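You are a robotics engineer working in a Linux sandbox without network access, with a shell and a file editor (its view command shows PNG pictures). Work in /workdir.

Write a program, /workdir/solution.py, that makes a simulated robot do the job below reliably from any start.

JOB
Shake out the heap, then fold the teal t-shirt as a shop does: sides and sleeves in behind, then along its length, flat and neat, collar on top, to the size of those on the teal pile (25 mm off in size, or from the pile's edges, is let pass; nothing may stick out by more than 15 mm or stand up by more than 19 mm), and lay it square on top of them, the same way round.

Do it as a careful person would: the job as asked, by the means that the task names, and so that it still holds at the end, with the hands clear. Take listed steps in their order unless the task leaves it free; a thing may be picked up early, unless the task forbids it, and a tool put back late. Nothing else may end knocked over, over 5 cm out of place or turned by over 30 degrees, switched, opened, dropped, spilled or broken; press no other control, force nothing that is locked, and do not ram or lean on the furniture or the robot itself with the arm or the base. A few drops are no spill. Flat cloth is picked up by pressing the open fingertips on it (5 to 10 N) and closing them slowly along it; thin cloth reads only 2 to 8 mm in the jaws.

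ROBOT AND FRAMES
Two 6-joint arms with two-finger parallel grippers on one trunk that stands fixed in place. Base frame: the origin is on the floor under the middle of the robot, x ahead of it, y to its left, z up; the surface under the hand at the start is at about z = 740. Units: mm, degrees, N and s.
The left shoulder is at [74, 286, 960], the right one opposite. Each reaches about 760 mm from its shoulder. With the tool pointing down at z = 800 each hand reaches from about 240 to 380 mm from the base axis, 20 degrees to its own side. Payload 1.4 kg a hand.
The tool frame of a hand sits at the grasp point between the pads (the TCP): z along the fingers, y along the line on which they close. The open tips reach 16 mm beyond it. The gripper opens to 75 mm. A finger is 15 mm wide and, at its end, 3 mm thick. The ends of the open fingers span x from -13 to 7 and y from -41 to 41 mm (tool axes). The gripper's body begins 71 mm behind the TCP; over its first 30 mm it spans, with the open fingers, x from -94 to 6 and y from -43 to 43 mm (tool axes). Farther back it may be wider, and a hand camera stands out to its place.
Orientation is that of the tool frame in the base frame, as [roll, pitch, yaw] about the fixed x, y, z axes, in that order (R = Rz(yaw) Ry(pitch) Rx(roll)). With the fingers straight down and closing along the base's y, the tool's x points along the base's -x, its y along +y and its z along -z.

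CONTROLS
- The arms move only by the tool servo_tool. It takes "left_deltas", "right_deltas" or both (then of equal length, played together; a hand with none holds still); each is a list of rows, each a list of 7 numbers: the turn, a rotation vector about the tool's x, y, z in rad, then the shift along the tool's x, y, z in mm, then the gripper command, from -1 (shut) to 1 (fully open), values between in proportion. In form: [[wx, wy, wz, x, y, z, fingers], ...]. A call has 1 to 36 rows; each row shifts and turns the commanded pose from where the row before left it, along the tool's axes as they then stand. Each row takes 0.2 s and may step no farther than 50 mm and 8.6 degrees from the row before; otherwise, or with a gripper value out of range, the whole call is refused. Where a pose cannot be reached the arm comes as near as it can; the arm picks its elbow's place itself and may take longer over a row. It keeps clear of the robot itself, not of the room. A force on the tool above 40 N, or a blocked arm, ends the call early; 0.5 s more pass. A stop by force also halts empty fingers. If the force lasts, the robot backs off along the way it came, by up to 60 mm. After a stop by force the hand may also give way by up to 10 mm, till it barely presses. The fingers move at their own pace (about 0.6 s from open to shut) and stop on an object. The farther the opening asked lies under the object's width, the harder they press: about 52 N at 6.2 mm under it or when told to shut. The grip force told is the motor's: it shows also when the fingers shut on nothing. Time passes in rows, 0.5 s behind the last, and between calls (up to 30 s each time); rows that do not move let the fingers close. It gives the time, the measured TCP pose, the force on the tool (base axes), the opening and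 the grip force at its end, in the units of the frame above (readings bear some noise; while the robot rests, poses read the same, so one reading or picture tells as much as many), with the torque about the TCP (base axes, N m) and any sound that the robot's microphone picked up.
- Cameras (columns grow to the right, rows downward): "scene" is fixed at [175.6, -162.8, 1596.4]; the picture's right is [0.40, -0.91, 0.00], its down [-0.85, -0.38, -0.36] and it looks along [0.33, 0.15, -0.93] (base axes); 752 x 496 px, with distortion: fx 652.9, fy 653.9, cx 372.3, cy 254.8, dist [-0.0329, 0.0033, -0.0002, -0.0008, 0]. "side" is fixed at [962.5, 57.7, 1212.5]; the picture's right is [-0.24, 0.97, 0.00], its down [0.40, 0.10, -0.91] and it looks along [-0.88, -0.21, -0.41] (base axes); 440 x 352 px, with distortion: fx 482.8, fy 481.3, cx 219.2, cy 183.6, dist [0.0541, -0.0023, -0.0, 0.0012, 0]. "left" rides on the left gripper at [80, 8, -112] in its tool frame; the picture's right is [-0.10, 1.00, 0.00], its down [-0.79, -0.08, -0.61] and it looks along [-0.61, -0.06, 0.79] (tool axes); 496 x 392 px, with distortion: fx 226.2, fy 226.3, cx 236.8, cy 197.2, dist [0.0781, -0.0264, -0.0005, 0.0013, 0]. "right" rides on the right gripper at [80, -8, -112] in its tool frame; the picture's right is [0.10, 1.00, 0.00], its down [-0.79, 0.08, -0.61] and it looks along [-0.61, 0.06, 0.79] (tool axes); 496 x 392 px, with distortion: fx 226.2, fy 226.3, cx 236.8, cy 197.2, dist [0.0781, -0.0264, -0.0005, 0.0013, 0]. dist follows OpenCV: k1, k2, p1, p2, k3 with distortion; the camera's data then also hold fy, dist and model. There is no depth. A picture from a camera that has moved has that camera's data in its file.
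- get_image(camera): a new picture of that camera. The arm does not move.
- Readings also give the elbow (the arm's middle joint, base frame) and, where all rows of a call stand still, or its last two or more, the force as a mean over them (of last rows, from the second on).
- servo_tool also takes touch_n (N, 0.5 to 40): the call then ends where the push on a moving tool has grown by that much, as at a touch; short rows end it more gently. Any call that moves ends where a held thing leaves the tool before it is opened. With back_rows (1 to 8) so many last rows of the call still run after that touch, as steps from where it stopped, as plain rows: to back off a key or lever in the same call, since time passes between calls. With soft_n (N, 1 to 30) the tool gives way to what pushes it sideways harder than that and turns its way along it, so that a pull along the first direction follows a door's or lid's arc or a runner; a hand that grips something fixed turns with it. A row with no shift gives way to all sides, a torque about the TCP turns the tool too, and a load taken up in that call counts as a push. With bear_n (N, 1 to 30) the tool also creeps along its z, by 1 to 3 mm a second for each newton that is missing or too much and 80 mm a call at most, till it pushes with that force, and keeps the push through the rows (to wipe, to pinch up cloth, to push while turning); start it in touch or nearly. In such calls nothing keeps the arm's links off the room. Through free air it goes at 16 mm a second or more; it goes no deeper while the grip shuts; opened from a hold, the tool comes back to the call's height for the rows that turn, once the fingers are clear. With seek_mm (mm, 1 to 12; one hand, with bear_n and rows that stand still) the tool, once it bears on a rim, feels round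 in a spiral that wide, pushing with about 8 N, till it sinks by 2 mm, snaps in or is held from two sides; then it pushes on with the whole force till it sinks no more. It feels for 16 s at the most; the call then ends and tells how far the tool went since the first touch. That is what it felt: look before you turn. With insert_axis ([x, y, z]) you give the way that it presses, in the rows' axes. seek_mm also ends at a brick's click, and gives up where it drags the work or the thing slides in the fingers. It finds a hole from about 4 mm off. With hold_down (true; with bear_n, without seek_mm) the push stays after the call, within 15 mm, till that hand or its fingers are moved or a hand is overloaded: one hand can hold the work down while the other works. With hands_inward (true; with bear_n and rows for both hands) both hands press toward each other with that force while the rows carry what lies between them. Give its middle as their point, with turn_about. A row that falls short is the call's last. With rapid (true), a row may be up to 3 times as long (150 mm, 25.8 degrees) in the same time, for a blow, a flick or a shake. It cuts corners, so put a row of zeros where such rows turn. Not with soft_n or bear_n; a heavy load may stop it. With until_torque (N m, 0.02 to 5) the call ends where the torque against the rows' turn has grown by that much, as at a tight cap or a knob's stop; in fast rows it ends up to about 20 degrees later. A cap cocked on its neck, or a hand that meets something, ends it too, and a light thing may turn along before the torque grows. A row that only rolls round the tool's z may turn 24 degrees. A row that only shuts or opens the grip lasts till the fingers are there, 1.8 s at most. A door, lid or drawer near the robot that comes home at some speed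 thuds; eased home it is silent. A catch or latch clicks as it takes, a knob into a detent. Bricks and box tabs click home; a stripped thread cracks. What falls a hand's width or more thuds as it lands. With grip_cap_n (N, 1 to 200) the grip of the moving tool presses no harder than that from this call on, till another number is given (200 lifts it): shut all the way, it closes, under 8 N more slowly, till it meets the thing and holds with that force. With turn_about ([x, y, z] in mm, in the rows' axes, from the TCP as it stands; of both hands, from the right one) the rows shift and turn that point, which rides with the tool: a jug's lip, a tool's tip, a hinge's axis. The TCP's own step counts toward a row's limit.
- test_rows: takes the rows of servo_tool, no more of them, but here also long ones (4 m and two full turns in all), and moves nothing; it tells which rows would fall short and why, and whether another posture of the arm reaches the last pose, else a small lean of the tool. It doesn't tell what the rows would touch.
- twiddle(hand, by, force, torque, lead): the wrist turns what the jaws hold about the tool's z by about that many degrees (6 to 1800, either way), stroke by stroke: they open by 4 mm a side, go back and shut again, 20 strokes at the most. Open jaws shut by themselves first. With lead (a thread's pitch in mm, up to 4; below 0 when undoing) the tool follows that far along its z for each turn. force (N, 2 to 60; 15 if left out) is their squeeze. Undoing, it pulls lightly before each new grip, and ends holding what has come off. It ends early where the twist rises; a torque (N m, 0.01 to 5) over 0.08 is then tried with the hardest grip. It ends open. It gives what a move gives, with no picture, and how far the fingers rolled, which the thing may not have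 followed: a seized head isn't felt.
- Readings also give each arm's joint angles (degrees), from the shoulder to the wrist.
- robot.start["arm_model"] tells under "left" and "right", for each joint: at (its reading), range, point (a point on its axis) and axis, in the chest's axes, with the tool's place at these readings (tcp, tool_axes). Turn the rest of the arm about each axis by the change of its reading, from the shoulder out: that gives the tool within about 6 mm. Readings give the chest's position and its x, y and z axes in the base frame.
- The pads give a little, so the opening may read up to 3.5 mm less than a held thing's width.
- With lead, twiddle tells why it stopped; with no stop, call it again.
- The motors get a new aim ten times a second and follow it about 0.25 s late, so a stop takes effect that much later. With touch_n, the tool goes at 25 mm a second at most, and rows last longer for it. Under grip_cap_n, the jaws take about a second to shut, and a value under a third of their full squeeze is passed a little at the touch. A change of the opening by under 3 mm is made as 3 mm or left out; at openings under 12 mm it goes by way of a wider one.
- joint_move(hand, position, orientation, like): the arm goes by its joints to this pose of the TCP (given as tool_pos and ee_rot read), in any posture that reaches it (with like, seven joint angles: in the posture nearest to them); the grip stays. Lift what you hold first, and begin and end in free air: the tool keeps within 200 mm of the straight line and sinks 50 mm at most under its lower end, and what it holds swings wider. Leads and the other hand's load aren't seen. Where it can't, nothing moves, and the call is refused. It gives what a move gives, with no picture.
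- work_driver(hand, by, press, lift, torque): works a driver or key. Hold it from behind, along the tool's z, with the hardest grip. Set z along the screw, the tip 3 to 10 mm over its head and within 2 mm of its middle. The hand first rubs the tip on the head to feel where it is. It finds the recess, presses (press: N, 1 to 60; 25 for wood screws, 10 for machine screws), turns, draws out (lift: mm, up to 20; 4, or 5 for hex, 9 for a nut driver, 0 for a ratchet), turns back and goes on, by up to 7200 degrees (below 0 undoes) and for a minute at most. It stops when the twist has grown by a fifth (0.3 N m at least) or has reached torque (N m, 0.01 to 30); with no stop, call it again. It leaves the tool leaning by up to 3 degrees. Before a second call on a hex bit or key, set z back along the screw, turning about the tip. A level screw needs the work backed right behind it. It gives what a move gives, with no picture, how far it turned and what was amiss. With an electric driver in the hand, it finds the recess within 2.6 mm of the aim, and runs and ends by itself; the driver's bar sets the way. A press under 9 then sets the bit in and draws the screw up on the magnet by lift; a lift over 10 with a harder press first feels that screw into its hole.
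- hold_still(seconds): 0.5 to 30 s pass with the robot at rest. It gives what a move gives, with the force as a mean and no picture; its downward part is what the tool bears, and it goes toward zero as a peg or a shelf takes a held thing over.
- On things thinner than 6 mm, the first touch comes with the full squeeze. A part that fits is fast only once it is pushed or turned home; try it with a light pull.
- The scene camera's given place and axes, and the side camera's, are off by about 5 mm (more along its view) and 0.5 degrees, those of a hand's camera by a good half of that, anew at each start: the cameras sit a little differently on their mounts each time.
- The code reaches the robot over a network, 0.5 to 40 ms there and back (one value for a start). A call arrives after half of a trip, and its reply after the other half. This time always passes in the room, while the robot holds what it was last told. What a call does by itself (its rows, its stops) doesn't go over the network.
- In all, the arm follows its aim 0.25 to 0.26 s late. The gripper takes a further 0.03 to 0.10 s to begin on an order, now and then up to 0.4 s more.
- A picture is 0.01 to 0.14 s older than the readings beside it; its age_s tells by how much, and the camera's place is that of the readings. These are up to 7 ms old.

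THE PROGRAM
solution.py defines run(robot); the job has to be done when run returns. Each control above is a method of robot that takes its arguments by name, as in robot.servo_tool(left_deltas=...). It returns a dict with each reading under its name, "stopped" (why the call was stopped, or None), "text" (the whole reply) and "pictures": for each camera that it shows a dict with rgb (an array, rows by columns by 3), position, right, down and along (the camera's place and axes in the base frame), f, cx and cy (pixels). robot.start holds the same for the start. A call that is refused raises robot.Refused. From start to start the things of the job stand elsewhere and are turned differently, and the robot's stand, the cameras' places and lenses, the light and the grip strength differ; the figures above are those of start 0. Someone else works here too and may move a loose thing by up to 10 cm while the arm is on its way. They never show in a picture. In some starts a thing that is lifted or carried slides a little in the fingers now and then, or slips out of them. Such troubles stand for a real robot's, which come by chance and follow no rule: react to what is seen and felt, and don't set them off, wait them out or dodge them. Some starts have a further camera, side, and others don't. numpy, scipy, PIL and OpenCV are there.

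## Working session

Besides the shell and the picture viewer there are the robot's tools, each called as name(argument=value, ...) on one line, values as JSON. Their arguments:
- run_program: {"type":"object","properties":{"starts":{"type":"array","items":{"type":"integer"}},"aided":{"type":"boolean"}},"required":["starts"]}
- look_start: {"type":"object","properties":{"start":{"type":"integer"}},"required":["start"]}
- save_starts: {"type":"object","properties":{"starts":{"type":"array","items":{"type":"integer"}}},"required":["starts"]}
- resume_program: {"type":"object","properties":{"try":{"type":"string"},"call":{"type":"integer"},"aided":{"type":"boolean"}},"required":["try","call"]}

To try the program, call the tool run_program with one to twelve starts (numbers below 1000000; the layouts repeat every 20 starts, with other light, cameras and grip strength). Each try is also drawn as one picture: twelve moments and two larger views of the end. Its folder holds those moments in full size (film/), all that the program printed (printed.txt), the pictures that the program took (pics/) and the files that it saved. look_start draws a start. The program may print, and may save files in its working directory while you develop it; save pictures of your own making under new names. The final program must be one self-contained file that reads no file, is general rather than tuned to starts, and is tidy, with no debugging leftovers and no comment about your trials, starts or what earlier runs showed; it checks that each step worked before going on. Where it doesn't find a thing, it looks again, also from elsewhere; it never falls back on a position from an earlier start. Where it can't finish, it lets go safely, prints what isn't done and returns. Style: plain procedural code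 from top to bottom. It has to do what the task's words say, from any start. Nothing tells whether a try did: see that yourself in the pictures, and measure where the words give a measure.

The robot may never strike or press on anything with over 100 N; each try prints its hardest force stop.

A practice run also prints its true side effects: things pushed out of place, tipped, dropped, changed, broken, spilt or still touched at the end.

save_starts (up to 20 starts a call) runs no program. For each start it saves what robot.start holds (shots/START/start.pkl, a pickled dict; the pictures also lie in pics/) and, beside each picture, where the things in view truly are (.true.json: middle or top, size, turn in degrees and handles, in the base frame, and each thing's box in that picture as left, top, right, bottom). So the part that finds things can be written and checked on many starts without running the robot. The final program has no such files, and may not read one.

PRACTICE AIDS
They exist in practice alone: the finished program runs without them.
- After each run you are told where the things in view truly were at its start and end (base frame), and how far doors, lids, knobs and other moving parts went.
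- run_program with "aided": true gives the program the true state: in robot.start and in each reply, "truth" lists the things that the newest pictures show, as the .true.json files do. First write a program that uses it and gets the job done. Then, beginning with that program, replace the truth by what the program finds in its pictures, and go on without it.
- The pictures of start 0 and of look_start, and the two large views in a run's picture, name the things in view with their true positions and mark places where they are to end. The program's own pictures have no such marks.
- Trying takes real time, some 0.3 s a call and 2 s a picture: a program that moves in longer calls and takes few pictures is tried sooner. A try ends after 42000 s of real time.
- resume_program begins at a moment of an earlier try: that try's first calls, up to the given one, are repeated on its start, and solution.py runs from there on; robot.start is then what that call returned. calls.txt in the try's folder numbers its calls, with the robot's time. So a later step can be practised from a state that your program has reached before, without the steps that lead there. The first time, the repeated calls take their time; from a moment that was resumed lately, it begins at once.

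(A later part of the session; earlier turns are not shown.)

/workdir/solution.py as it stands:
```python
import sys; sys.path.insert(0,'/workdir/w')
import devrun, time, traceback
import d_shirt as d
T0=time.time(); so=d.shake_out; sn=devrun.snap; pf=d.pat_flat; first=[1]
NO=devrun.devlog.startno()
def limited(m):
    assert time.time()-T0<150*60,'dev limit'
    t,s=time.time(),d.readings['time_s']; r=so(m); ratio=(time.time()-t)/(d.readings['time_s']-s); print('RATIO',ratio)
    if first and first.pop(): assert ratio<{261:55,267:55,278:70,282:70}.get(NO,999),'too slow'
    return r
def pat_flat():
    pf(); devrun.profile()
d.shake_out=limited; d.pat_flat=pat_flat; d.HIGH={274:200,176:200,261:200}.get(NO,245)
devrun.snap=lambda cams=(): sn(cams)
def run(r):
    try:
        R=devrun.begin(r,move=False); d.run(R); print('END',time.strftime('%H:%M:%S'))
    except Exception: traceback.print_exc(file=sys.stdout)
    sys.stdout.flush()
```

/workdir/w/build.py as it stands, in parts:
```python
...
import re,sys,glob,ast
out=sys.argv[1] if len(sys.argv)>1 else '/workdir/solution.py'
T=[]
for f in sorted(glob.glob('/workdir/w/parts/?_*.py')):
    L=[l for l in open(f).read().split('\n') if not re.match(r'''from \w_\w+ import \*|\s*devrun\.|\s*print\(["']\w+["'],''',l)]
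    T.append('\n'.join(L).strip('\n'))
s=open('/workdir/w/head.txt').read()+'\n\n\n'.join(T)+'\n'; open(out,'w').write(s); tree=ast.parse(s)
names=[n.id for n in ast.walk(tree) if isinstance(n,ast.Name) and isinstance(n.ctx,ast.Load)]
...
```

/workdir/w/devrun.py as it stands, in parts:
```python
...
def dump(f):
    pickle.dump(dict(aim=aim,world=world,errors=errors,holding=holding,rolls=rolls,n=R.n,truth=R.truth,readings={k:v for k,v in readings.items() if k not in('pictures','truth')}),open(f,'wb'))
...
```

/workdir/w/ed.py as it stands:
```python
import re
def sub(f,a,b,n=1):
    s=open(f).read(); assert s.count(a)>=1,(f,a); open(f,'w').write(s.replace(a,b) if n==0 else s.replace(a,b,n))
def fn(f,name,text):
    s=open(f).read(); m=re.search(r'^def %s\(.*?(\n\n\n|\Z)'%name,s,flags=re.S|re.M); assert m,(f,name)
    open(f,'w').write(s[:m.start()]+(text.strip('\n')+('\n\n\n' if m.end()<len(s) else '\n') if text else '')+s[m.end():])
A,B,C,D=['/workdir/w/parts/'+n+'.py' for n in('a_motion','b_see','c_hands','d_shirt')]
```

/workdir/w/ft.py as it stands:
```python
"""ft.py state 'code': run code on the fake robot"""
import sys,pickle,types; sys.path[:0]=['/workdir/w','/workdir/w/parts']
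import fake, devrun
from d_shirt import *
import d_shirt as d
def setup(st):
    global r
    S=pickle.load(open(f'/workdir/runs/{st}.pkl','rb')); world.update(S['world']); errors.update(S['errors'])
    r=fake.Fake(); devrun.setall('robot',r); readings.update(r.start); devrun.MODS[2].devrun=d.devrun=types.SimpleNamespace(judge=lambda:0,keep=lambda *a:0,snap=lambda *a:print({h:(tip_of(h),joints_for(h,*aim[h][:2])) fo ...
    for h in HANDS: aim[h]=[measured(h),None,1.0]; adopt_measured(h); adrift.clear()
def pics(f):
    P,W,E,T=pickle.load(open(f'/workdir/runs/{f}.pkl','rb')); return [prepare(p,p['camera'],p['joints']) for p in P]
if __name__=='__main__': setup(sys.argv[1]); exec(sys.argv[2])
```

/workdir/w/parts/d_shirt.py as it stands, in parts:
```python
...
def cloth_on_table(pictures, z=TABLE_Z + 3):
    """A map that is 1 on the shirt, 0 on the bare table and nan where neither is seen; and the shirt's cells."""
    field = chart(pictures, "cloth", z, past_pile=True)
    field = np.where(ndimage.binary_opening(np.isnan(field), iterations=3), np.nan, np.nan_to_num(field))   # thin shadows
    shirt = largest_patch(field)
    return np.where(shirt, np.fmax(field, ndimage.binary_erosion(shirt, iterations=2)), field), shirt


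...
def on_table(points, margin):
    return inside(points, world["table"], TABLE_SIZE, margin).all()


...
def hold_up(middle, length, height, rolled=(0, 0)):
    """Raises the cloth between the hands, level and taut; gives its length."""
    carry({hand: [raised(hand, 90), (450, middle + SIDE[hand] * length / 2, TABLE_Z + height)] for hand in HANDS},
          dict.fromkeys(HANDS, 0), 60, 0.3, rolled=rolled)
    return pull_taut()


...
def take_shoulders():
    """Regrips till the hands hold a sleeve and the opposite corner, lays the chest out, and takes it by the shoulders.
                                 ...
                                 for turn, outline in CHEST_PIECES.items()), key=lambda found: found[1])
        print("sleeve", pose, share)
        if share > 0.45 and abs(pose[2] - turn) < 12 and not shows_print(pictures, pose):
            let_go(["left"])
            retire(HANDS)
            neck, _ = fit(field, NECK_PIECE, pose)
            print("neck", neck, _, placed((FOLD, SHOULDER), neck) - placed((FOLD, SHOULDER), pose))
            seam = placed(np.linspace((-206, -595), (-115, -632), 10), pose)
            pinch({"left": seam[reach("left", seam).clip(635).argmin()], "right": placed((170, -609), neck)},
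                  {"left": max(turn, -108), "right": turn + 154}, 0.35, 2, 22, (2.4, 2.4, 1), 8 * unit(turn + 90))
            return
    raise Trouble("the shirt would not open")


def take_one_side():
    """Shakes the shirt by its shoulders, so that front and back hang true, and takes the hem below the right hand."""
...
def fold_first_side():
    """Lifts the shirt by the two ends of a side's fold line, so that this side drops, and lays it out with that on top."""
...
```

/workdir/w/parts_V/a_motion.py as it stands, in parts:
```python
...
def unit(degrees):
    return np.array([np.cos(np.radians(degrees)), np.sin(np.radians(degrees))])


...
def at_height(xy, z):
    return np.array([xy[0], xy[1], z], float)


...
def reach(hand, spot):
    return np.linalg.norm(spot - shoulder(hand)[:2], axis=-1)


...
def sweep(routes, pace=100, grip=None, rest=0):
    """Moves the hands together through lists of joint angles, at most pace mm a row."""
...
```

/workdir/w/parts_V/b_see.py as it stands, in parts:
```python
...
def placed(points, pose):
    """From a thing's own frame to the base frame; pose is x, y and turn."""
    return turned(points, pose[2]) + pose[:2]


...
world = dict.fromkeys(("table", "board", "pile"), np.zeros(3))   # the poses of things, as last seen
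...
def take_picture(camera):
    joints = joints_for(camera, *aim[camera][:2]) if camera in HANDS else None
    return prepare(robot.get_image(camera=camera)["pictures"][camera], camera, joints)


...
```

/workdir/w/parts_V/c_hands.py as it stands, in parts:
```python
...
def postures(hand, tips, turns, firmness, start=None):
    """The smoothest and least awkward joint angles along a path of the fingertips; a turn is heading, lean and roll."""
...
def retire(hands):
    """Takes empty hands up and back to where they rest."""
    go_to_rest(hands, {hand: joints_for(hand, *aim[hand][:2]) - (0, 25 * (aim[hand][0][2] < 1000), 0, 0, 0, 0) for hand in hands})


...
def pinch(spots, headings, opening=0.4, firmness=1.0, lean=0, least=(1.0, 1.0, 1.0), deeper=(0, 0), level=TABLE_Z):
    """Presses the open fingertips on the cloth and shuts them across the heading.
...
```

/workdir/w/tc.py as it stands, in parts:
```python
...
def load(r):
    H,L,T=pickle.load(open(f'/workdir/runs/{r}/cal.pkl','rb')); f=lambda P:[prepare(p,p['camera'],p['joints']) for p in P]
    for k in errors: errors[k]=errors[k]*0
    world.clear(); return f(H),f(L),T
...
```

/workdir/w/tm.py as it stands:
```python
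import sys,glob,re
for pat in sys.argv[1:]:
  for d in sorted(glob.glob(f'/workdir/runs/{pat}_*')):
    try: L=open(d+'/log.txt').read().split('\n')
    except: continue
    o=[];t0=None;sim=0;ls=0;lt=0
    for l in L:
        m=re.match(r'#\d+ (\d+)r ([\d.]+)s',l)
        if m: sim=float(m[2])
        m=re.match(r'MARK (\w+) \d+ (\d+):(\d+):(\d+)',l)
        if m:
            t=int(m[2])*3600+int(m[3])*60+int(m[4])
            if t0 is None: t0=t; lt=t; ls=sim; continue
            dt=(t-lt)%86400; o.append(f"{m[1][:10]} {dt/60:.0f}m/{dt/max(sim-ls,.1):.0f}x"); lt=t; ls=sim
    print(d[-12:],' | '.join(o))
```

```bash
cd /workdir/w && PYTHONPATH=. python3 - <<'E'
from ed import *
sub(D,'''            pinch({"left": seam[reach("left", seam).clip(635).argmin()], "right": placed((170, -609), neck)},
                  {"left": max(turn, -108), "right": turn + 154}, 0.35, 2, 22, (2.4, 2.4, 1), 8 * unit(turn + 90))
''','''            spot = next((spot for spot in seam if reach("left", spot) <= 635 and on_table(spot, 12)), seam[-1])
            pinch({"left": spot, "right": placed((170, -609), neck)}, {"left": max(turn, -108), "right": turn + 154},
                  0.35, 2, 22, (2.4, 2.4, 1), 8 * unit(turn + 90))
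''')
E
cat > tail.txt <<'E'


# ---------------------------------------------------------------- logging while it is being developed
import os, pickle, sys, time, traceback
np.set_printoptions(precision=1, suppress=True, linewidth=200, legacy='1.25')
KEEP = ('rgb', 'position', 'right', 'down', 'along', 'f', 'fy', 'cx', 'cy', 'dist', 'camera', 'joints')
T0 = time.time()


class Tap:
    def __init__(s, r):
        s.r, s.start, s.Refused, s.n = r, r.start, r.Refused, 0

    def __getattr__(s, name):
        def call(**k):
            t0 = time.time(); r = getattr(s.r, name)(**k); s.n += 1
            if 'time_s' in r and name != 'get_image':
                n = len(k.get('left_deltas') or k.get('right_deltas') or [])
                o = f"#{s.n} {time.time() - t0:.0f}r {r['time_s']}s {n}{'R' if k.get('rapid') else ''} {r['stopped'] or ''}"
                for h in HANDS:
                    if h + '_deltas' in k or name != 'servo_tool':
                        p = np.array(r[h + '_tool_pos']); g = lambda v: ','.join('%.0f' % x for x in v)
                        o += f" |{h[0]} {g(p)} e{g(p - aim[h][0])} F{g(r[h + '_contact_force'])} w{r[h + '_grip_width']}"
                for l in r['text'].split('\n'):
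                    if 'out of reach' in l or 'leant' in l or 'sound' in l or 'heard' in l:
                        o += '\n   !! ' + l[:250]
                print(o, flush=True)
            return r
        return call


class devrun:
    def mark(tag):
        print('MARK', tag, robot.n, time.strftime('%H:%M:%S'))
        pickle.dump(dict(aim=aim, world=world, errors=errors, holding=holding, rolls=rolls, n=robot.n, truth={},
                         readings={k: v for k, v in readings.items() if k != 'pictures'}), open(f'st/{robot.n}.pkl', 'wb'))

    def snap(cams=()):
        for cam in cams:
            with suppress(robot.Refused):
                cv2.imwrite(f'snap_{robot.n + 1:03d}_{cam}.png', robot.get_image(camera=cam)['pictures'][cam]['rgb'][..., ::-1])

    def keep(P, tag='PEEK'):
        pickle.dump(([{k: p[k] for k in KEEP} for p in P], dict(world), dict(errors), {}), open(f'look_{robot.n:03d}.pkl', 'wb'))
        print(tag, robot.n)
        return P

    def judge():
        pass


def profile():
    P = []
    try:
        for dx, dy, hd in ((-150, 260, -55), (20, 290, -85)):
            routes = {}
            for h in HANDS:
                tip = at_height(placed((dx, dy * SIDE[h]), world['pile']), 815)
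                routes[h] = postures(h, [tip + (0, 0, 120), tip], [(hd * SIDE[h], 50, 0)] * 2, 0.5)
            sweep(routes, grip=1, rest=1); P += [take_picture(h) for h in HANDS]
    except Trouble as e:
        print('profile', e)
    retire(HANDS); devrun.keep(P); devrun.snap(('side', 'scene'))


look0, peek0, shake_out0, pat_flat0, run0 = look, peek, shake_out, pat_flat, run
look = lambda *a: devrun.keep(look0(*a), 'LOOK')
peek = lambda *a: devrun.keep(peek0(*a))


def shake_out(middle):
    assert time.time() - T0 < LIMIT * 60, 'dev limit'
    return shake_out0(middle)


def pat_flat():
    pat_flat0(); profile()


def run(r):
    sys.stdout = open('log.txt', 'w'); os.makedirs('st', exist_ok=True)
    try:
        run0(Tap(r)); print('END', time.strftime('%H:%M:%S'))
    except Exception:
        traceback.print_exc(file=sys.stdout)
    sys.stdout.flush()
E
cat > buildlog.py <<'E'
"""buildlog.py LIMIT: one self-contained file that keeps the logging"""
import re,sys,glob,ast
T=['\n'.join(l for l in open(f).read().split('\n') if not re.match(r'from \w_\w+ import \*',l)).strip('\n') for f in sorted(glob.glob('/workdir/w/parts/?_*.py'))]
s=open('/workdir/w/head.txt').read()+'\n\n\n'.join(T)+'\n'+open('/workdir/w/tail.txt').read().replace('LIMIT',sys.argv[1])
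ast.parse(s); open(sys.argv[2] if len(sys.argv)>2 else '/workdir/solution.py','w').write(s)
E
python3 build.py /tmp/clean.py; python3 buildlog.py 155; python3 -m pyflakes /tmp/clean.py 2>&1 | head; cd /tmp && python3 - <<'E'
import ast,builtins,symtable
for f in ('/tmp/clean.py','/workdir/solution.py'):
    src=open(f).read(); g={}; exec(compile(src,f,'exec'),g)
    def walk(t):
        for s in t.get_symbols():
            if s.is_global() and s.is_referenced() and s.get_name() not in g and not hasattr(builtins,s.get_name()): print(f,'undefined',s.get_name(),t.get_name())
        for c in t.get_children(): walk(c)
    walk(symtable.symtable(src,f,'exec'))
E
cd /workdir; for d in runs/092_*; do echo $d $(grep -B12 "^sleeve" $d/log.txt | grep PEEK) / $(grep -B6 "^corner" $d/log.txt | grep PEEK); done
```

```text
1450 lines; longest 137
python3.13: No module named pyflakes
runs/092_start176 PEEK 92 PEEK 587 / PEEK 115 PEEK 609
runs/092_start261 PEEK 92 PEEK 592 / PEEK 122
runs/092_start267 PEEK 114 / PEEK 137
runs/092_start274 PEEK 98 / PEEK 122
runs/092_start278 PEEK 185 PEEK 681 / PEEK 209 PEEK 704
runs/092_start282 PEEK 90 / PEEK 113
```

```bash
cd /workdir; cat > /tmp/t12.py <<'E'
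import c_hands
d.devrun.keep=lambda *a:0; d.devrun.snap=lambda *a:0
def setw(f): W,E=pickle.load(open(f'runs/{f}.pkl','rb'))[1:3]; world.update(W); errors.update(E); d.peek=d.look=lambda *a:pics(f)
class Stop(Exception): pass
for s,a,b in ((176,92,115),(176,587,609),(261,92,122),(261,592,0),(267,114,137),(274,98,122),(278,185,209),(278,681,704),(282,90,113)):
    print('==',s,a); setup('077_start130/st/116'); d.devrun.snap=lambda *a:0; holding.clear(); rolls.update(left=0,right=0); setw(f'092_start{s}/look_{a:03d}'); n=[0]
    def so(m):
        n[0]+=1
        if n[0]>1: raise Stop
        holding.update(HANDS); r.L=770; return hold_up(m,630,550)
    d.shake_out=so; d.heap_on_table=lambda:cloth_on_table(d.look())[1]; holding.add('right')
    try:
        take_shoulders(); r.L=410; setw(f'092_start{s}/look_{b:03d}'); take_one_side(); r.L=610; fold_first_side()
    except Stop: print('  swapped')
E
python3 w/ft.py 077_start130/st/116 "$(cat /tmp/t12.py)" 2>&1 | grep -v "^lay" | cut -c1-200
```

```text
== 176 92
diagonal 770.8071443397437
sleeve [932.6 199.6 -53.4] 0.7524752475247525
print 0.0
neck [899.4 241.4 -48.7] 0.9782608695652174 [8.7 8.2]
shoulders 412.0935316591871
corner [358.5 -79. ] [359.2 -52.5] -146.04676582959354
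side 612.9481331145789
== 176 587
diagonal 770.8071443397437
sleeve [ 959.9 -167.3 -125.7] 0.9900990099009901
print 0.3181818181818182
  swapped
== 261 92
diagonal 763.29037292437
sleeve [935.3 174.4 -44.4] 0.9900990099009901
print 0.0
neck [920.8 183.  -42.8] 0.8260869565217391 [ 1.3 -1. ]
shoulders 410.44284638778214
corner [ 420.6 -113.5] [396.2 -50. ] -145.22142319389107
side 605.8577706415094
== 261 592
diagonal 763.29037292437
sleeve [ 971.7 -256.5 -138.7] 0.693069306930693
print 0.2476489028213166
  swapped
== 267 114
diagonal 762.0238947094517
sleeve [963.6 109.7 -48.8] 1.0
print 0.0
neck [959.8 109.6 -48.2] 0.782608695652174 [ 1.9 -4.3]
shoulders 407.38542781822457
corner [ 381.9 -142.5] [376.4 -93.2] -188.69271390911229
side 601.8757671191227
== 274 98
diagonal 772.698176257036
sleeve [970.6 267.7 -48.3] 1.0
print 0.0
neck [964.6 272.7 -47.7] 0.9782608695652174 [-0.7  1.1]
shoulders 404.52036537152367
corner [ 386.2 -149.6] [383.8 -51.2] -142.26018268576183
side 614.1866864039441
== 278 185
diagonal 767.6273419757298
sleeve [892.5 266.  -47.9] 0.9801980198019802
print 0.0
neck [902.1 252.2 -48.8] 0.9565217391304348 [ 1.8 -8.2]
shoulders 408.73455347451755
corner [ 385.7 -124.3] [381.9 -50. ] -144.36727673725878
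side 611.4324404154286
== 278 681
diagonal 767.6273419757298
sleeve [ 953.3 -168.5 -127.7] 0.9504950495049505
print 0.10658307210031348
  swapped
== 282 90
diagonal 757.292083666139
sleeve [923.1 175.9 -47.3] 0.9207920792079208
print 0.0
neck [915.5 184.2 -46.3] 0.9782608695652174 [1.9 1.9]
shoulders 405.0434705378948
corner [ 372.8 -121.2] [373.8 -48.1] -142.5217352689474
side 597.8926376581161
```

```bash
cd /workdir; cp -r w/parts w/parts_W; tail -5 solution.py; grep -n "155 \* 60" solution.py
```

```text
    try:
        run0(Tap(r)); print('END', time.strftime('%H:%M:%S'))
    except Exception:
        traceback.print_exc(file=sys.stdout)
    sys.stdout.flush()
1559:    assert time.time() - T0 < 155 * 60, 'dev limit'
```

run_program(starts=[300,304,306,308,309,311,313])

```text
start 300: the program ran to its end; ended at 1115 s after 910 calls; force stops 0; side effects: none; picture: runs/093_start300/film.png
truly, at the start (base frame, mm): teal t-shirt middle [497.0, -159.0, 784.0], its own corners (two of the hem, then the upper outer ends) [[482.0, -252.0, 744.0], [482.0, -144.0, 742.0], [599.0, -268.0, 752.0], [422.0, -211.0, 741.0]], the middle of its top edge [556.0, -61.0, 745.0], 12% lying open; folded teal t-shirt middle [355.0, -511.0, 777.0], turned -103.0 degrees; folded teal t-shirt middle [360.0, -518.0, 758.0], turned -105.0 degrees; shirt board middle [362.0, -517.0, 744.0], turned -104.0 degrees
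truly, at the end (base frame, mm): teal t-shirt middle [360.0, -503.0, 799.0], its own corners (two of the hem, then the upper outer ends) [[467.0, -492.0, 794.0], [447.0, -561.0, 792.0], [455.0, -484.0, 809.0], [390.0, -537.0, 801.0]], the middle of its top edge [560.0, -512.0, 788.0], 30% lying open; smoked cupboard door middle [98.0, 506.0, 1228.0], turned to 0.0 degrees (shut 0.0, open 110.0); folded teal t-shirt middle [374.0, -496.0, 777.0], turned -99.0 degrees; folded teal t-shirt middle [380.0, -503.0, 758.0], turned -101.0 degrees; shirt board middle [381.0, -502.0, 744.0], turned -99.0 degrees
truly, parts that move: smoked cupboard door turns from 0 (shut) to 110 (open) degrees: 0 at the start, 0 to 0 on the way, 0 at the end

start 304: the program ran to its end; ended at 541 s after 486 calls; force stops 0; side effects: none; picture: runs/093_start304/film.png
truly, at the start (base frame, mm): teal t-shirt middle [514.0, -155.0, 784.0], its own corners (two of the hem, then the upper outer ends) [[525.0, -61.0, 744.0], [530.0, -169.0, 742.0], [407.0, -51.0, 752.0], [586.0, -99.0, 741.0]], the middle of its top edge [461.0, -256.0, 745.0], 12% lying open; smoked cupboard door middle [33.0, 481.0, 1228.0], turned to 0.0 degrees (shut 0.0, open 110.0)
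truly, at the end (base frame, mm): teal t-shirt middle [308.0, -595.0, 798.0], its own corners (two of the hem, then the upper outer ends) [[448.0, -573.0, 795.0], [364.0, -667.0, 793.0], [402.0, -570.0, 803.0], [329.0, -611.0, 792.0]], the middle of its top edge [501.0, -600.0, 789.0], 31% lying open; smoked cupboard door middle [33.0, 481.0, 1228.0], turned to 0.0 degrees (shut 0.0, open 110.0); folded teal t-shirt middle [324.0, -594.0, 777.0], turned -97.0 degrees
truly, parts that move: smoked cupboard door turns from 0 (shut) to 110 (open) degrees: 0 at the start, 0 to 0 on the way, 0 at the end

start 306: the program ran to its end; ended at 551 s after 487 calls; force stops 0; side effects: none; picture: runs/093_start306/film.png
truly, at the start (base frame, mm): teal t-shirt middle [518.0, -56.0, 784.0], its own corners (two of the hem, then the upper outer ends) [[507.0, 37.0, 744.0], [537.0, -67.0, 742.0], [390.0, 19.0, 752.0], [576.0, 14.0, 741.0]], the middle of its top edge [491.0, -167.0, 745.0], 12% lying open; folded teal t-shirt middle [426.0, -487.0, 777.0], turned -85.0 degrees; folded teal t-shirt middle [433.0, -492.0, 758.0], turned -88.0 degrees; shirt board middle [435.0, -491.0, 744.0], turned -86.0 degrees
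truly, at the end (base frame, mm): teal t-shirt middle [401.0, -493.0, 798.0], its own corners (two of the hem, then the upper outer ends) [[524.0, -422.0, 792.0], [494.0, -513.0, 792.0], [506.0, -462.0, 804.0], [451.0, -518.0, 792.0]], the middle of its top edge [594.0, -455.0, 789.0], 31% lying open; folded teal t-shirt middle [422.0, -484.0, 777.0], turned -86.0 degrees; folded teal t-shirt middle [429.0, -490.0, 758.0], turned -89.0 degrees; shirt board middle [430.0, -487.0, 744.0], turned -87.0 degrees
truly, parts that move: smoked cupboard door turns from 0 (shut) to 110 (open) degrees: 0 at the start, 0 to 0 on the way, 0 at the end

start 308: the program ran to its end; ended at 547 s after 483 calls; force stops 0; side effects: none; picture: runs/093_start308/film.png
truly, at the start (base frame, mm): teal t-shirt middle [458.0, -81.0, 784.0], its own corners (two of the hem, then the upper outer ends) [[463.0, -175.0, 744.0], [440.0, -70.0, 742.0], [581.0, -164.0, 752.0], [396.0, -148.0, 741.0]], the middle of its top edge [492.0, 28.0, 745.0], 12% lying open; folded teal t-shirt middle [398.0, -516.0, 777.0], turned -96.0 degrees; folded teal t-shirt middle [404.0, -522.0, 758.0], turned -98.0 degrees; shirt board middle [406.0, -521.0, 744.0], turned -97.0 degrees
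truly, at the end (base frame, mm): teal t-shirt middle [383.0, -518.0, 798.0], its own corners (two of the hem, then the upper outer ends) [[503.0, -485.0, 796.0], [473.0, -570.0, 792.0], [451.0, -521.0, 803.0], [406.0, -533.0, 799.0]], the middle of its top edge [582.0, -535.0, 789.0], 31% lying open; folded teal t-shirt middle [402.0, -517.0, 777.0], turned -95.0 degrees; folded teal t-shirt middle [407.0, -524.0, 758.0], turned -97.0 degrees; shirt board middle [409.0, -523.0, 744.0], turned -96.0 degrees
truly, parts that move: smoked cupboard door turns from 0 (shut) to 110 (open) degrees: 0 at the start, 0 to 0 on the way, 0 at the end

start 309: the program ran to its end; ended at 548 s after 494 calls; force stops 0; side effects: none; picture: runs/093_start309/film.png
truly, at the start (base frame, mm): teal t-shirt middle [493.0, -118.0, 784.0], its own corners (two of the hem, then the upper outer ends) [[497.0, -24.0, 744.0], [510.0, -131.0, 742.0], [378.0, -23.0, 752.0], [561.0, -57.0, 741.0]], the middle of its top edge [448.0, -223.0, 745.0], 12% lying open; smoked cupboard door middle [-36.0, 479.0, 1228.0], turned to 0.0 degrees (shut 0.0, open 110.0)
truly, at the end (base frame, mm): teal t-shirt middle [347.0, -577.0, 798.0], its own corners (two of the hem, then the upper outer ends) [[468.0, -529.0, 797.0], [430.0, -633.0, 792.0], [460.0, -557.0, 796.0], [351.0, -575.0, 803.0]], the middle of its top edge [549.0, -589.0, 785.0], 32% lying open; folded teal t-shirt middle [360.0, -566.0, 777.0], turned -97.0 degrees; smoked cupboard door middle [-36.0, 479.0, 1228.0], turned to 0.0 degrees (shut 0.0, open 110.0); folded teal t-shirt middle [366.0, -572.0, 758.0], turned -99.0 degrees
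truly, parts that move: smoked cupboard door turns from 0 (shut) to 110 (open) degrees: 0 at the start, 0 to 0 on the way, 0 at the end

start 311: the program ran to its end; ended at 531 s after 484 calls; force stops 0; side effects: none; picture: runs/093_start311/film.png
truly, at the start (base frame, mm): teal t-shirt middle [533.0, -44.0, 784.0], its own corners (two of the hem, then the upper outer ends) [[525.0, 49.0, 744.0], [552.0, -55.0, 742.0], [408.0, 36.0, 752.0], [593.0, 24.0, 741.0]], the middle of its top edge [501.0, -154.0, 745.0], 12% lying open; folded teal t-shirt middle [446.0, -513.0, 777.0], turned -91.0 degrees; folded teal t-shirt middle [452.0, -519.0, 758.0], turned -93.0 degrees; shirt board middle [454.0, -517.0, 744.0], turned -92.0 degrees; smoked cupboard door middle [-65.0, 483.0, 1228.0], turned to 0.0 degrees (shut 0.0, open 110.0)
truly, at the end (base frame, mm): teal t-shirt middle [430.0, -519.0, 798.0], its own corners (two of the hem, then the upper outer ends) [[558.0, -472.0, 796.0], [537.0, -551.0, 793.0], [525.0, -488.0, 797.0], [445.0, -518.0, 796.0]], the middle of its top edge [622.0, -494.0, 789.0], 31% lying open; folded teal t-shirt middle [448.0, -516.0, 777.0], turned -87.0 degrees; folded teal t-shirt middle [454.0, -522.0, 758.0], turned -89.0 degrees; shirt board middle [456.0, -518.0, 744.0], turned -88.0 degrees
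truly, parts that move: smoked cupboard door turns from 0 (shut) to 110 (open) degrees: 0 at the start, 0 to 0 on the way, 0 at the end

start 313: the program ran to its end; ended at 838 s after 722 calls; force stops 0; side effects: none; picture: runs/093_start313/film.png
truly, at the start (base frame, mm): teal t-shirt middle [526.0, 46.0, 784.0], its own corners (two of the hem, then the upper outer ends) [[502.0, 137.0, 744.0], [546.0, 39.0, 742.0], [388.0, 103.0, 752.0], [573.0, 125.0, 741.0]], the middle of its top edge [514.0, -67.0, 745.0], 12% lying open; folded teal t-shirt middle [569.0, -344.0, 777.0], turned -72.0 degrees; folded teal t-shirt middle [576.0, -347.0, 758.0], turned -75.0 degrees; shirt board middle [578.0, -345.0, 744.0], turned -73.0 degrees
truly, at the end (base frame, mm): teal t-shirt middle [563.0, -339.0, 799.0], its own corners (two of the hem, then the upper outer ends) [[659.0, -228.0, 795.0], [656.0, -343.0, 792.0], [679.0, -289.0, 792.0], [548.0, -329.0, 794.0]], the middle of its top edge [733.0, -234.0, 789.0], 31% lying open; folded teal t-shirt middle [577.0, -333.0, 777.0], turned -66.0 degrees; folded teal t-shirt middle [583.0, -329.0, 758.0], turned -69.0 degrees; shirt board middle [587.0, -350.0, 744.0], turned -70.0 degrees
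truly, parts that move: smoked cupboard door turns from 0 (shut) to 110 (open) degrees: 0 at the start, 0 to 0 on the way, 0 at the end
```

```bash
cd /workdir; python3 w/tm.py 093; for d in runs/093_*; do echo $d; grep -hE "^(packet|pile|widths|fold|side|diagonal|shoulders|END|Not|[a-z_]+: |profile|.*Error)" $d/log.txt | cut -c1-230; done
```

```text
093_start300 make_room 1m/1x | take_heap 1m/3x | take_shoul 13m/13x | take_one_s 7m/13x | fold_first 2m/8x | fold_secon 4m/8x | swing_roun 3m/8x | fold_lengt 16m/22x | push_away 11m/16x | make_room 1m/2x | take_heap 3m/9x | take_shoul 55m/11x | take_one_s 6m/11x | fold_first 3m/9x | fold_secon 3m/6x | swing_roun 2m/5x | fold_lengt 9m/12x | push_away 5m/9x | stack 11m/5x | pat_flat 2m/6x | check_pile 0m/2x | put_board_ 5m/4x
093_start304 make_room 1m/1x | take_heap 1m/4x | take_shoul 12m/13x | take_one_s 7m/13x | fold_first 2m/8x | fold_secon 4m/8x | swing_roun 3m/10x | fold_lengt 20m/23x | push_away 8m/14x | stack 11m/5x | pat_flat 2m/6x | check_pile 0m/2x | put_board_ 7m/5x
093_start306 make_room 1m/1x | take_heap 2m/7x | take_shoul 12m/12x | take_one_s 6m/12x | fold_first 3m/8x | fold_secon 4m/9x | swing_roun 3m/10x | fold_lengt 18m/22x | push_away 8m/14x | stack 11m/5x | pat_flat 2m/6x | check_pile 0m/2x | put_board_ 5m/4x
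093_start308 make_room 1m/1x | take_heap 1m/5x | take_shoul 12m/12x | take_one_s 6m/12x | fold_first 3m/9x | fold_secon 3m/6x | swing_roun 3m/10x | fold_lengt 15m/21x | push_away 12m/17x | stack 11m/5x | pat_flat 2m/6x | check_pile 0m/1x | put_board_ 7m/5x
093_start309 make_room 1m/1x | take_heap 1m/4x | take_shoul 13m/13x | take_one_s 6m/12x | fold_first 3m/9x | fold_secon 3m/6x | swing_roun 3m/9x | fold_lengt 21m/23x | push_away 8m/14x | stack 11m/5x | pat_flat 2m/7x | check_pile 0m/1x | put_board_ 6m/5x
093_start311 make_room 1m/1x | take_heap 1m/4x | take_shoul 10m/12x | take_one_s 5m/12x | fold_first 3m/9x | fold_secon 3m/6x | swing_roun 2m/5x | fold_lengt 16m/22x | push_away 11m/17x | stack 11m/5x | pat_flat 3m/7x | check_pile 0m/2x | put_board_ 6m/5x
093_start313 make_room 7m/1x | take_heap 2m/6x | take_shoul 10m/11x | take_one_s 6m/11x | fold_first 5m/15x | fold_secon 6m/12x | swing_roun 3m/9x | fold_lengt 16m/21x | push_away 8m/11x | stack 11m/4x | pat_flat 2m/6x | check_pile 0m/2x | put_board_ 10m/6x
runs/093_start300
diagonal 785.3907134056068
shoulders 404.13971681185257
side 600.1940666570675
fold [(139.0, -100), (131.0, -500)] slack [13.2 24.2] [702.1 240.   -2.5]
widths [259.5, 273.0, 275.5]
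packet [431.9   3.8   3.5] 97.5 -0.06358885017421571 [[-141, -142, -145, -145, -143, -141, -138, -137, -136, -135, -133, -127, -118, -130], [143, 144, 142, 143, 142, 140, 140, 139, 138, 138, 136, 134, 133, 121]]
packet [619.   18.2   4.2] 96.0 -0.11822380682278598 [[-141, -145, -143, -144, -148, -146, -142, -141, -139, -138, -135, -129, -119, -122], [141, 143, 142, 141, 140, 138, 137, 136, 134, 131, 130, 129, 125, 114]]
stack: the shirt is not folded neatly to the size of the pile
packet [617.8  19.3   2.8] 96.0 -0.09225346406287958 [[-141, -143, -145, -143, -147, -145, -142, -140, -138, -135, -133, -128, -118, -115], [142, 144, 144, 141, 142, 141, 139, 139, 139, 136, 134, 133, 130, 117]]
stack: the shirt is not folded neatly to the size of the pile
diagonal 437.2090281238273
diagonal 586.4609695762971
diagonal 627.1737665216341
diagonal 633.8391209354853
diagonal 779.2210372635601
shoulders 409.2822877955791
side 604.0996652780912
fold [(153.0, -100), (149.0, -500)] slack [ 2.4 15.9] [672.2 249.7   0.5]
widths [255.5, 270.0, 276.5]
packet [425.3  17.3   4.1] 96.5 -0.0901061502309373 [[-134, -134, -134, -134, -135, -135, -135, -134, -134, -133, -133, -133, -131, -123], [132, 135, 135, 136, 134, 135, 135, 135, 134, 134, 132, 131, 129, 112]]
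packet [621.6  31.1   4.4] 96.0 -0.141317559354995 [[-138, -138, -139, -140, -139, -138, -137, -136, -135, -134, -134, -135, -134, -124], [135, 137, 139, 139, 138, 137, 137, 136, 135, 133, 132, 130, 126, 126]]
pile [4.6 3.2 0.2 4.9] 109.5 0.08374523944574995
END 09:52:35
runs/093_start304
diagonal 747.5862088568854
shoulders 406.0288359963584
side 592.4139691298491
fold [(143.0, -100), (142.0, -500)] slack [-13.4  -8.4] [691.7 239.9  -3.5]
widths [266.0, 266.0, 266.5]
packet [377.7 -33.9   2.3] 98.0 -0.01224202626641632 [[-137, -139, -140, -141, -142, -141, -140, -138, -139, -138, -138, -137, -131, -133], [140, 139, 139, 139, 139, 139, 140, 139, 139, 140, 139, 137, 135, 133]]
packet [618.6 -23.1   1.8] 90.0 -0.058013937282229436 [[-138, -139, -139, -138, -138, -140, -140, -139, -140, -141, -141, -138, -131, -132], [137, 138, 139, 140, 140, 141, 141, 137, 136, 136, 136, 135, 134, 132]]
pile [-3.5 -0.2 -1.5 12. ] 105.0 0.101085811522567
END 08:29:18
runs/093_start306
diagonal 781.8602753221838
shoulders 419.45552751931837
side 601.1260229212742
fold [(147.0, -100), (144.0, -500)] slack [-6.9 -3.7] [683.6 297.3  -1.4]
widths [260.5, 261.0, 264.0]
packet [368.5  28.2  -0.7] 99.0 -0.01628717283850571 [[-146, -145, -134, -134, -135, -134, -135, -136, -136, -138, -138, -136, -137, -138], [137, 136, 134, 132, 132, 131, 130, 131, 133, 133, 136, 137, 138, 121]]
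packet [621.   27.2  -0.9] 93.0 -0.08960535588442606 [[-137, -136, -138, -142, -140, -135, -132, -132, -134, -134, -138, -138, -136, -137], [136, 139, 137, 134, 139, 139, 139, 141, 141, 141, 142, 143, 142, 129]]
pile [-5.   3.1  9.8 14.6] 112.0 0.09282067903735522
END 08:26:59
runs/093_start308
diagonal 783.4147851481144
shoulders 410.2156765474231
side 592.0845084002533
fold [(136.0, -100), (133.0, -500)] slack [9.1 4.7] [691.8 298.2  -1.3]
widths [259.5, 265.5, 270.0]
packet [401.1  45.6   0.3] 97.0 0.058828295924155054 [[-141, -140, -142, -144, -145, -144, -143, -142, -141, -142, -141, -140, -138, -125], [142, 140, 140, 141, 145, 145, 142, 141, 141, 141, 141, 138, 136, 133]]
packet [618.6  55.2  -1.4] 91.5 0.08484320557491355 [[-132, -134, -138, -138, -139, -142, -144, -142, -140, -140, -139, -139, -138, -127], [130, 135, 137, 137, 139, 140, 140, 139, 139, 140, 138, 138, 136, 134]]
pile [-0.5  1.4  3.3 18.5] 113.0 0.006968641114983364
END 08:26:58
runs/093_start309
diagonal 761.6530477505228
shoulders 410.1007895259793
side 601.396541777342
fold [(132.0, -100), (131.0, -500)] slack [ 4.9 10.8] [696.4 297.8  -0.6]
widths [263.5, 264.0, 273.5]
packet [380.1   3.5   0.5] 100.0 0.07874564459930251 [[-140, -141, -142, -142, -142, -141, -139, -136, -135, -133, -132, -130, -130, -138], [142, 142, 140, 144, 145, 144, 143, 137, 137, 142, 137, 137, 136, 130]]
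packet [623.    6.9  -0.9] 92.0 0.13980836236933786 [[-141, -140, -139, -139, -140, -137, -137, -137, -135, -133, -130, -125, -124, -137], [133, 137, 145, 148, 148, 147, 144, 143, 138, 138, 136, 136, 133, 128]]
pile [ 6.1  5.3 -3.2 12.9] 109.0 0.05421322863183208
END 08:28:50
runs/093_start311
diagonal 781.8658929500915
shoulders 406.0645579730879
side 602.3249140502942
fold [(157.0, -100), (155.0, -500)] slack [-9.  2.] [685.2 297.1  -2.2]
widths [267.0, 268.0, 273.5]
packet [366.4  19.9   1.2] 104.0 0.008168642951251363 [[-137, -139, -139, -139, -140, -141, -139, -138, -139, -139, -139, -138, -135, -135], [141, 140, 138, 137, 137, 136, 137, 137, 138, 139, 138, 137, 137, 134]]
packet [624.5  30.6  -0.3] 99.5 -0.037002775208140916 [[-133, -135, -136, -137, -137, -137, -137, -139, -140, -142, -142, -141, -138, -134], [134, 135, 136, 137, 137, 137, 138, 141, 138, 138, 138, 137, 136, 133]]
pile [-1.9  9.2  2.3 14.6] 108.0 0.09385382059800636
END 08:23:27
runs/093_start313
make_room: the board would not slide to its place
diagonal 789.8749932112014
shoulders 399.1803003991897
side 609.4166157504308
fold [(126.0, -100), (149.0, -500)] slack [-14.1   1.9] [706.5 306.8  -3.9]
widths [267.0, 266.0, 278.0]
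packet [359.8  35.9   2.7] 99.0 0.05912614517265604 [[-141, -142, -143, -132, -132, -132, -136, -138, -138, -139, -139, -137, -135, -132], [144, 141, 141, 140, 144, 143, 143, 143, 145, 144, 143, 139, 137, 136]]
packet [622.1  67.   -1.2] 98.0 0.0502114164904861 [[-139, -138, -140, -141, -144, -145, -145, -146, -147, -147, -146, -143, -136, -135], [137, 139, 140, 139, 141, 141, 143, 143, 143, 143, 142, 140, 136, 132]]
pile [ 6.4 15.3  1.4 16.1] 105.0 0.17811839323467132
END 08:36:29
```

```bash
cd /workdir; for d in runs/093_*; do echo $d $(grep -B8 "^pile" $d/log.txt | grep -E "LOOK") $(grep -B3 "MARK pat_flat" $d/log.txt | grep -E "PEEK") $(grep LOOK $d/log.txt | tail -1); done; cat w/pl.py; cat w/pf.py; cat w/pe.py
```

```text
runs/093_start300 LOOK 843 PEEK 832 LOOK 910
runs/093_start304 LOOK 418 PEEK 407 LOOK 486
runs/093_start306 LOOK 421 PEEK 410 LOOK 487
runs/093_start308 LOOK 415 PEEK 404 LOOK 483
runs/093_start309 LOOK 425 PEEK 414 LOOK 494
runs/093_start311 LOOK 417 PEEK 406 LOOK 484
runs/093_start313 LOOK 637 PEEK 626 LOOK 722
"""pl.py cols run_start:n : views at pile height, in the pile's frame"""
from vl import *
args=sys.argv[1:]; cols=int(args.pop(0)); ims=[]
for a in args:
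    r,ns=a.split(':'); r,s=r.split('_'); d=glob.glob(f'/workdir/runs/{int(r):03d}_start{s}')[0]
    for n in ns.split(','):
        P,t=load(f'{d}/look_{int(n):03d}.pkl'); c=chart(P,'colour',PILE_Z+8); K=1.1
        g=np.moveaxis(np.mgrid[235:-235:-1/K,200:-200:-1/K],0,-1); w=placed(g,world['pile'])
        m=(np.dstack([on_map(np.nan_to_num(c[...,k]),w) for k in range(3)]).clip(0,9)**0.7*1.1*255).clip(0,255).astype(np.uint8).copy()
        cv2.rectangle(m,(int((200-143)*K),int((235-186)*K)),(int(343*K),int(421*K)),(255,0,0),1)
        cv2.putText(m,f'{r}_{s}:{n}',(4,14),0,.5,(0,0,255)); ims.append(m)
save('o.png',[ims[i:i+cols] for i in range(0,len(ims),cols)])
"""pf.py run_start:n,.. : low views, levelled, with lines at 0,10..40 mm over the pile's middle and near side"""
from vl import *
rows=[]
for a in sys.argv[1:]:
    r,ns=a.split(':'); r,s=r.split('_'); d=glob.glob(f'/workdir/runs/{int(r):03d}_start{s}')[0]
    for n in ns.split(','):
        P,t=load(f'{d}/look_{int(n):03d}.pkl'); ims=[]
        for p in P[2:]:
            place,axes=eye(p); pile=world['pile']; sd=SIDE[p['camera']]
            X,Z=np.meshgrid(np.arange(-230,230,.5),np.arange(70,-55,-.5))
            Q=np.dstack([placed(np.dstack([X,X*0+sd*110]),pile),Z+787]); ray=(Q-place)@axes; x,y=ray[...,0]/ray[...,2],ray[...,1]/ray[...,2]
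            k1,k2=p['dist'][:2]; r2=x*x+y*y; sc=1+k1*r2+k2*r2*r2
            im=cv2.remap(p['rgb'],(p['f']*x*sc+p['cx']).astype('f4'),(p['fy']*y*sc+p['cy']).astype('f4'),cv2.INTER_CUBIC)
            im=np.clip(im*(200/np.percentile(im,90)),0,255).astype(np.uint8)
            for z in range(0,41,10): im[140-2*z,::12]=(255,255,0)
            cv2.putText(im,f'{s}:{n} {p["camera"]} z{place[2]-787:.0f}',(4,14),0,.5,(255,0,0)); ims.append(im)
        rows.append(ims)
save('o.png',rows)
"""edges of the shirt on the pile, per camera"""
from vl import *
for a in sys.argv[1:]:
    r,ns=a.split(':'); r,s=r.split('_'); d=glob.glob(f'/workdir/runs/{int(r):03d}_start{s}')[0]
    for n in ns.split(','):
        P,t=load(f'{d}/look_{int(n):03d}.pkl'); pile=world['pile']; print(a,n,'pile',pile,'board',world['board'])
        if 'pile' in t:
            p=t['pile']; print('   true pile in est',local(p['centre'][:2],pile),p['yaw']+90-pile[2],'shirt corners',[local(c[:2],pile).round().tolist() for c in t['teal t-shirt']['corners']])
        for p in P:
            f=in_picture(p,'cloth',MAP_XY,PILE_Z+10); e=eye(p)[0]; o=[]
            for sgn in (1,-1):
                pts=np.c_[(-150,-75,0,60,110),[143*sgn]*5].astype(float)
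                o.append(edge_offsets(lambda q:on_map(f,q),placed(pts,pile),turned([(0,sgn)]*5,pile[2]),45,.3))
            pts=np.c_[[-186]*3,(100,0,-100)].astype(float); o.append(edge_offsets(lambda q:on_map(f,q),placed(pts,pile),turned([(-1,0)]*3,pile[2]),45,.3))
            print('   ',p['camera'][0],local(e[:2],pile).round(),round(e[2]-PILE_Z-10),'L',o[0],'R',o[1],'near',o[2])
```

View /workdir/runs/093_start304/film.png

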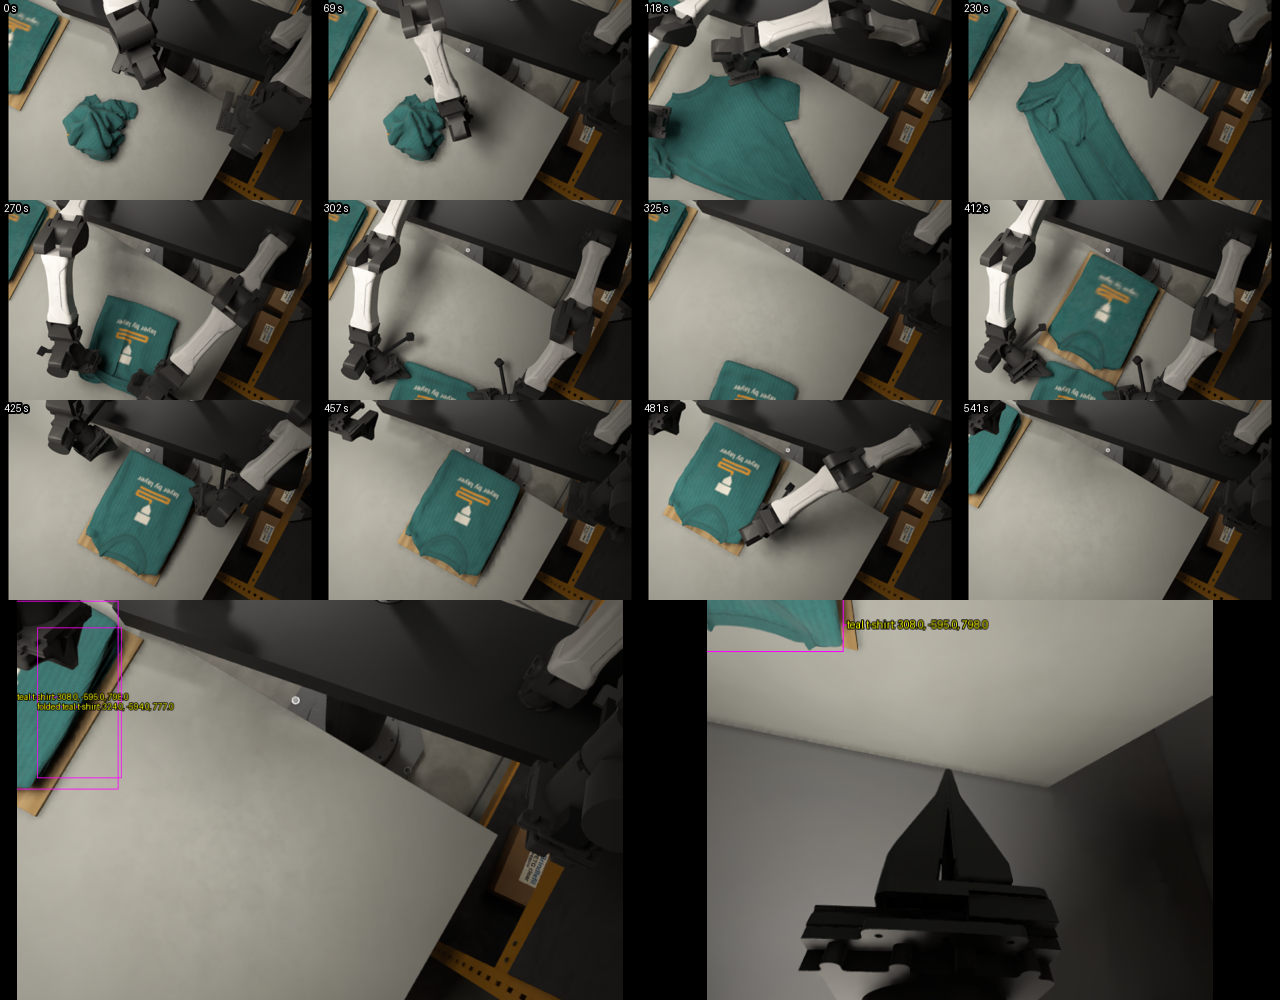

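```bash
cd /workdir/w; python3 pl.py 4 93_300:843 93_304:418 93_306:421 93_308:415 93_309:425 93_311:417 93_313:637,722
```

```text
(no output)
```

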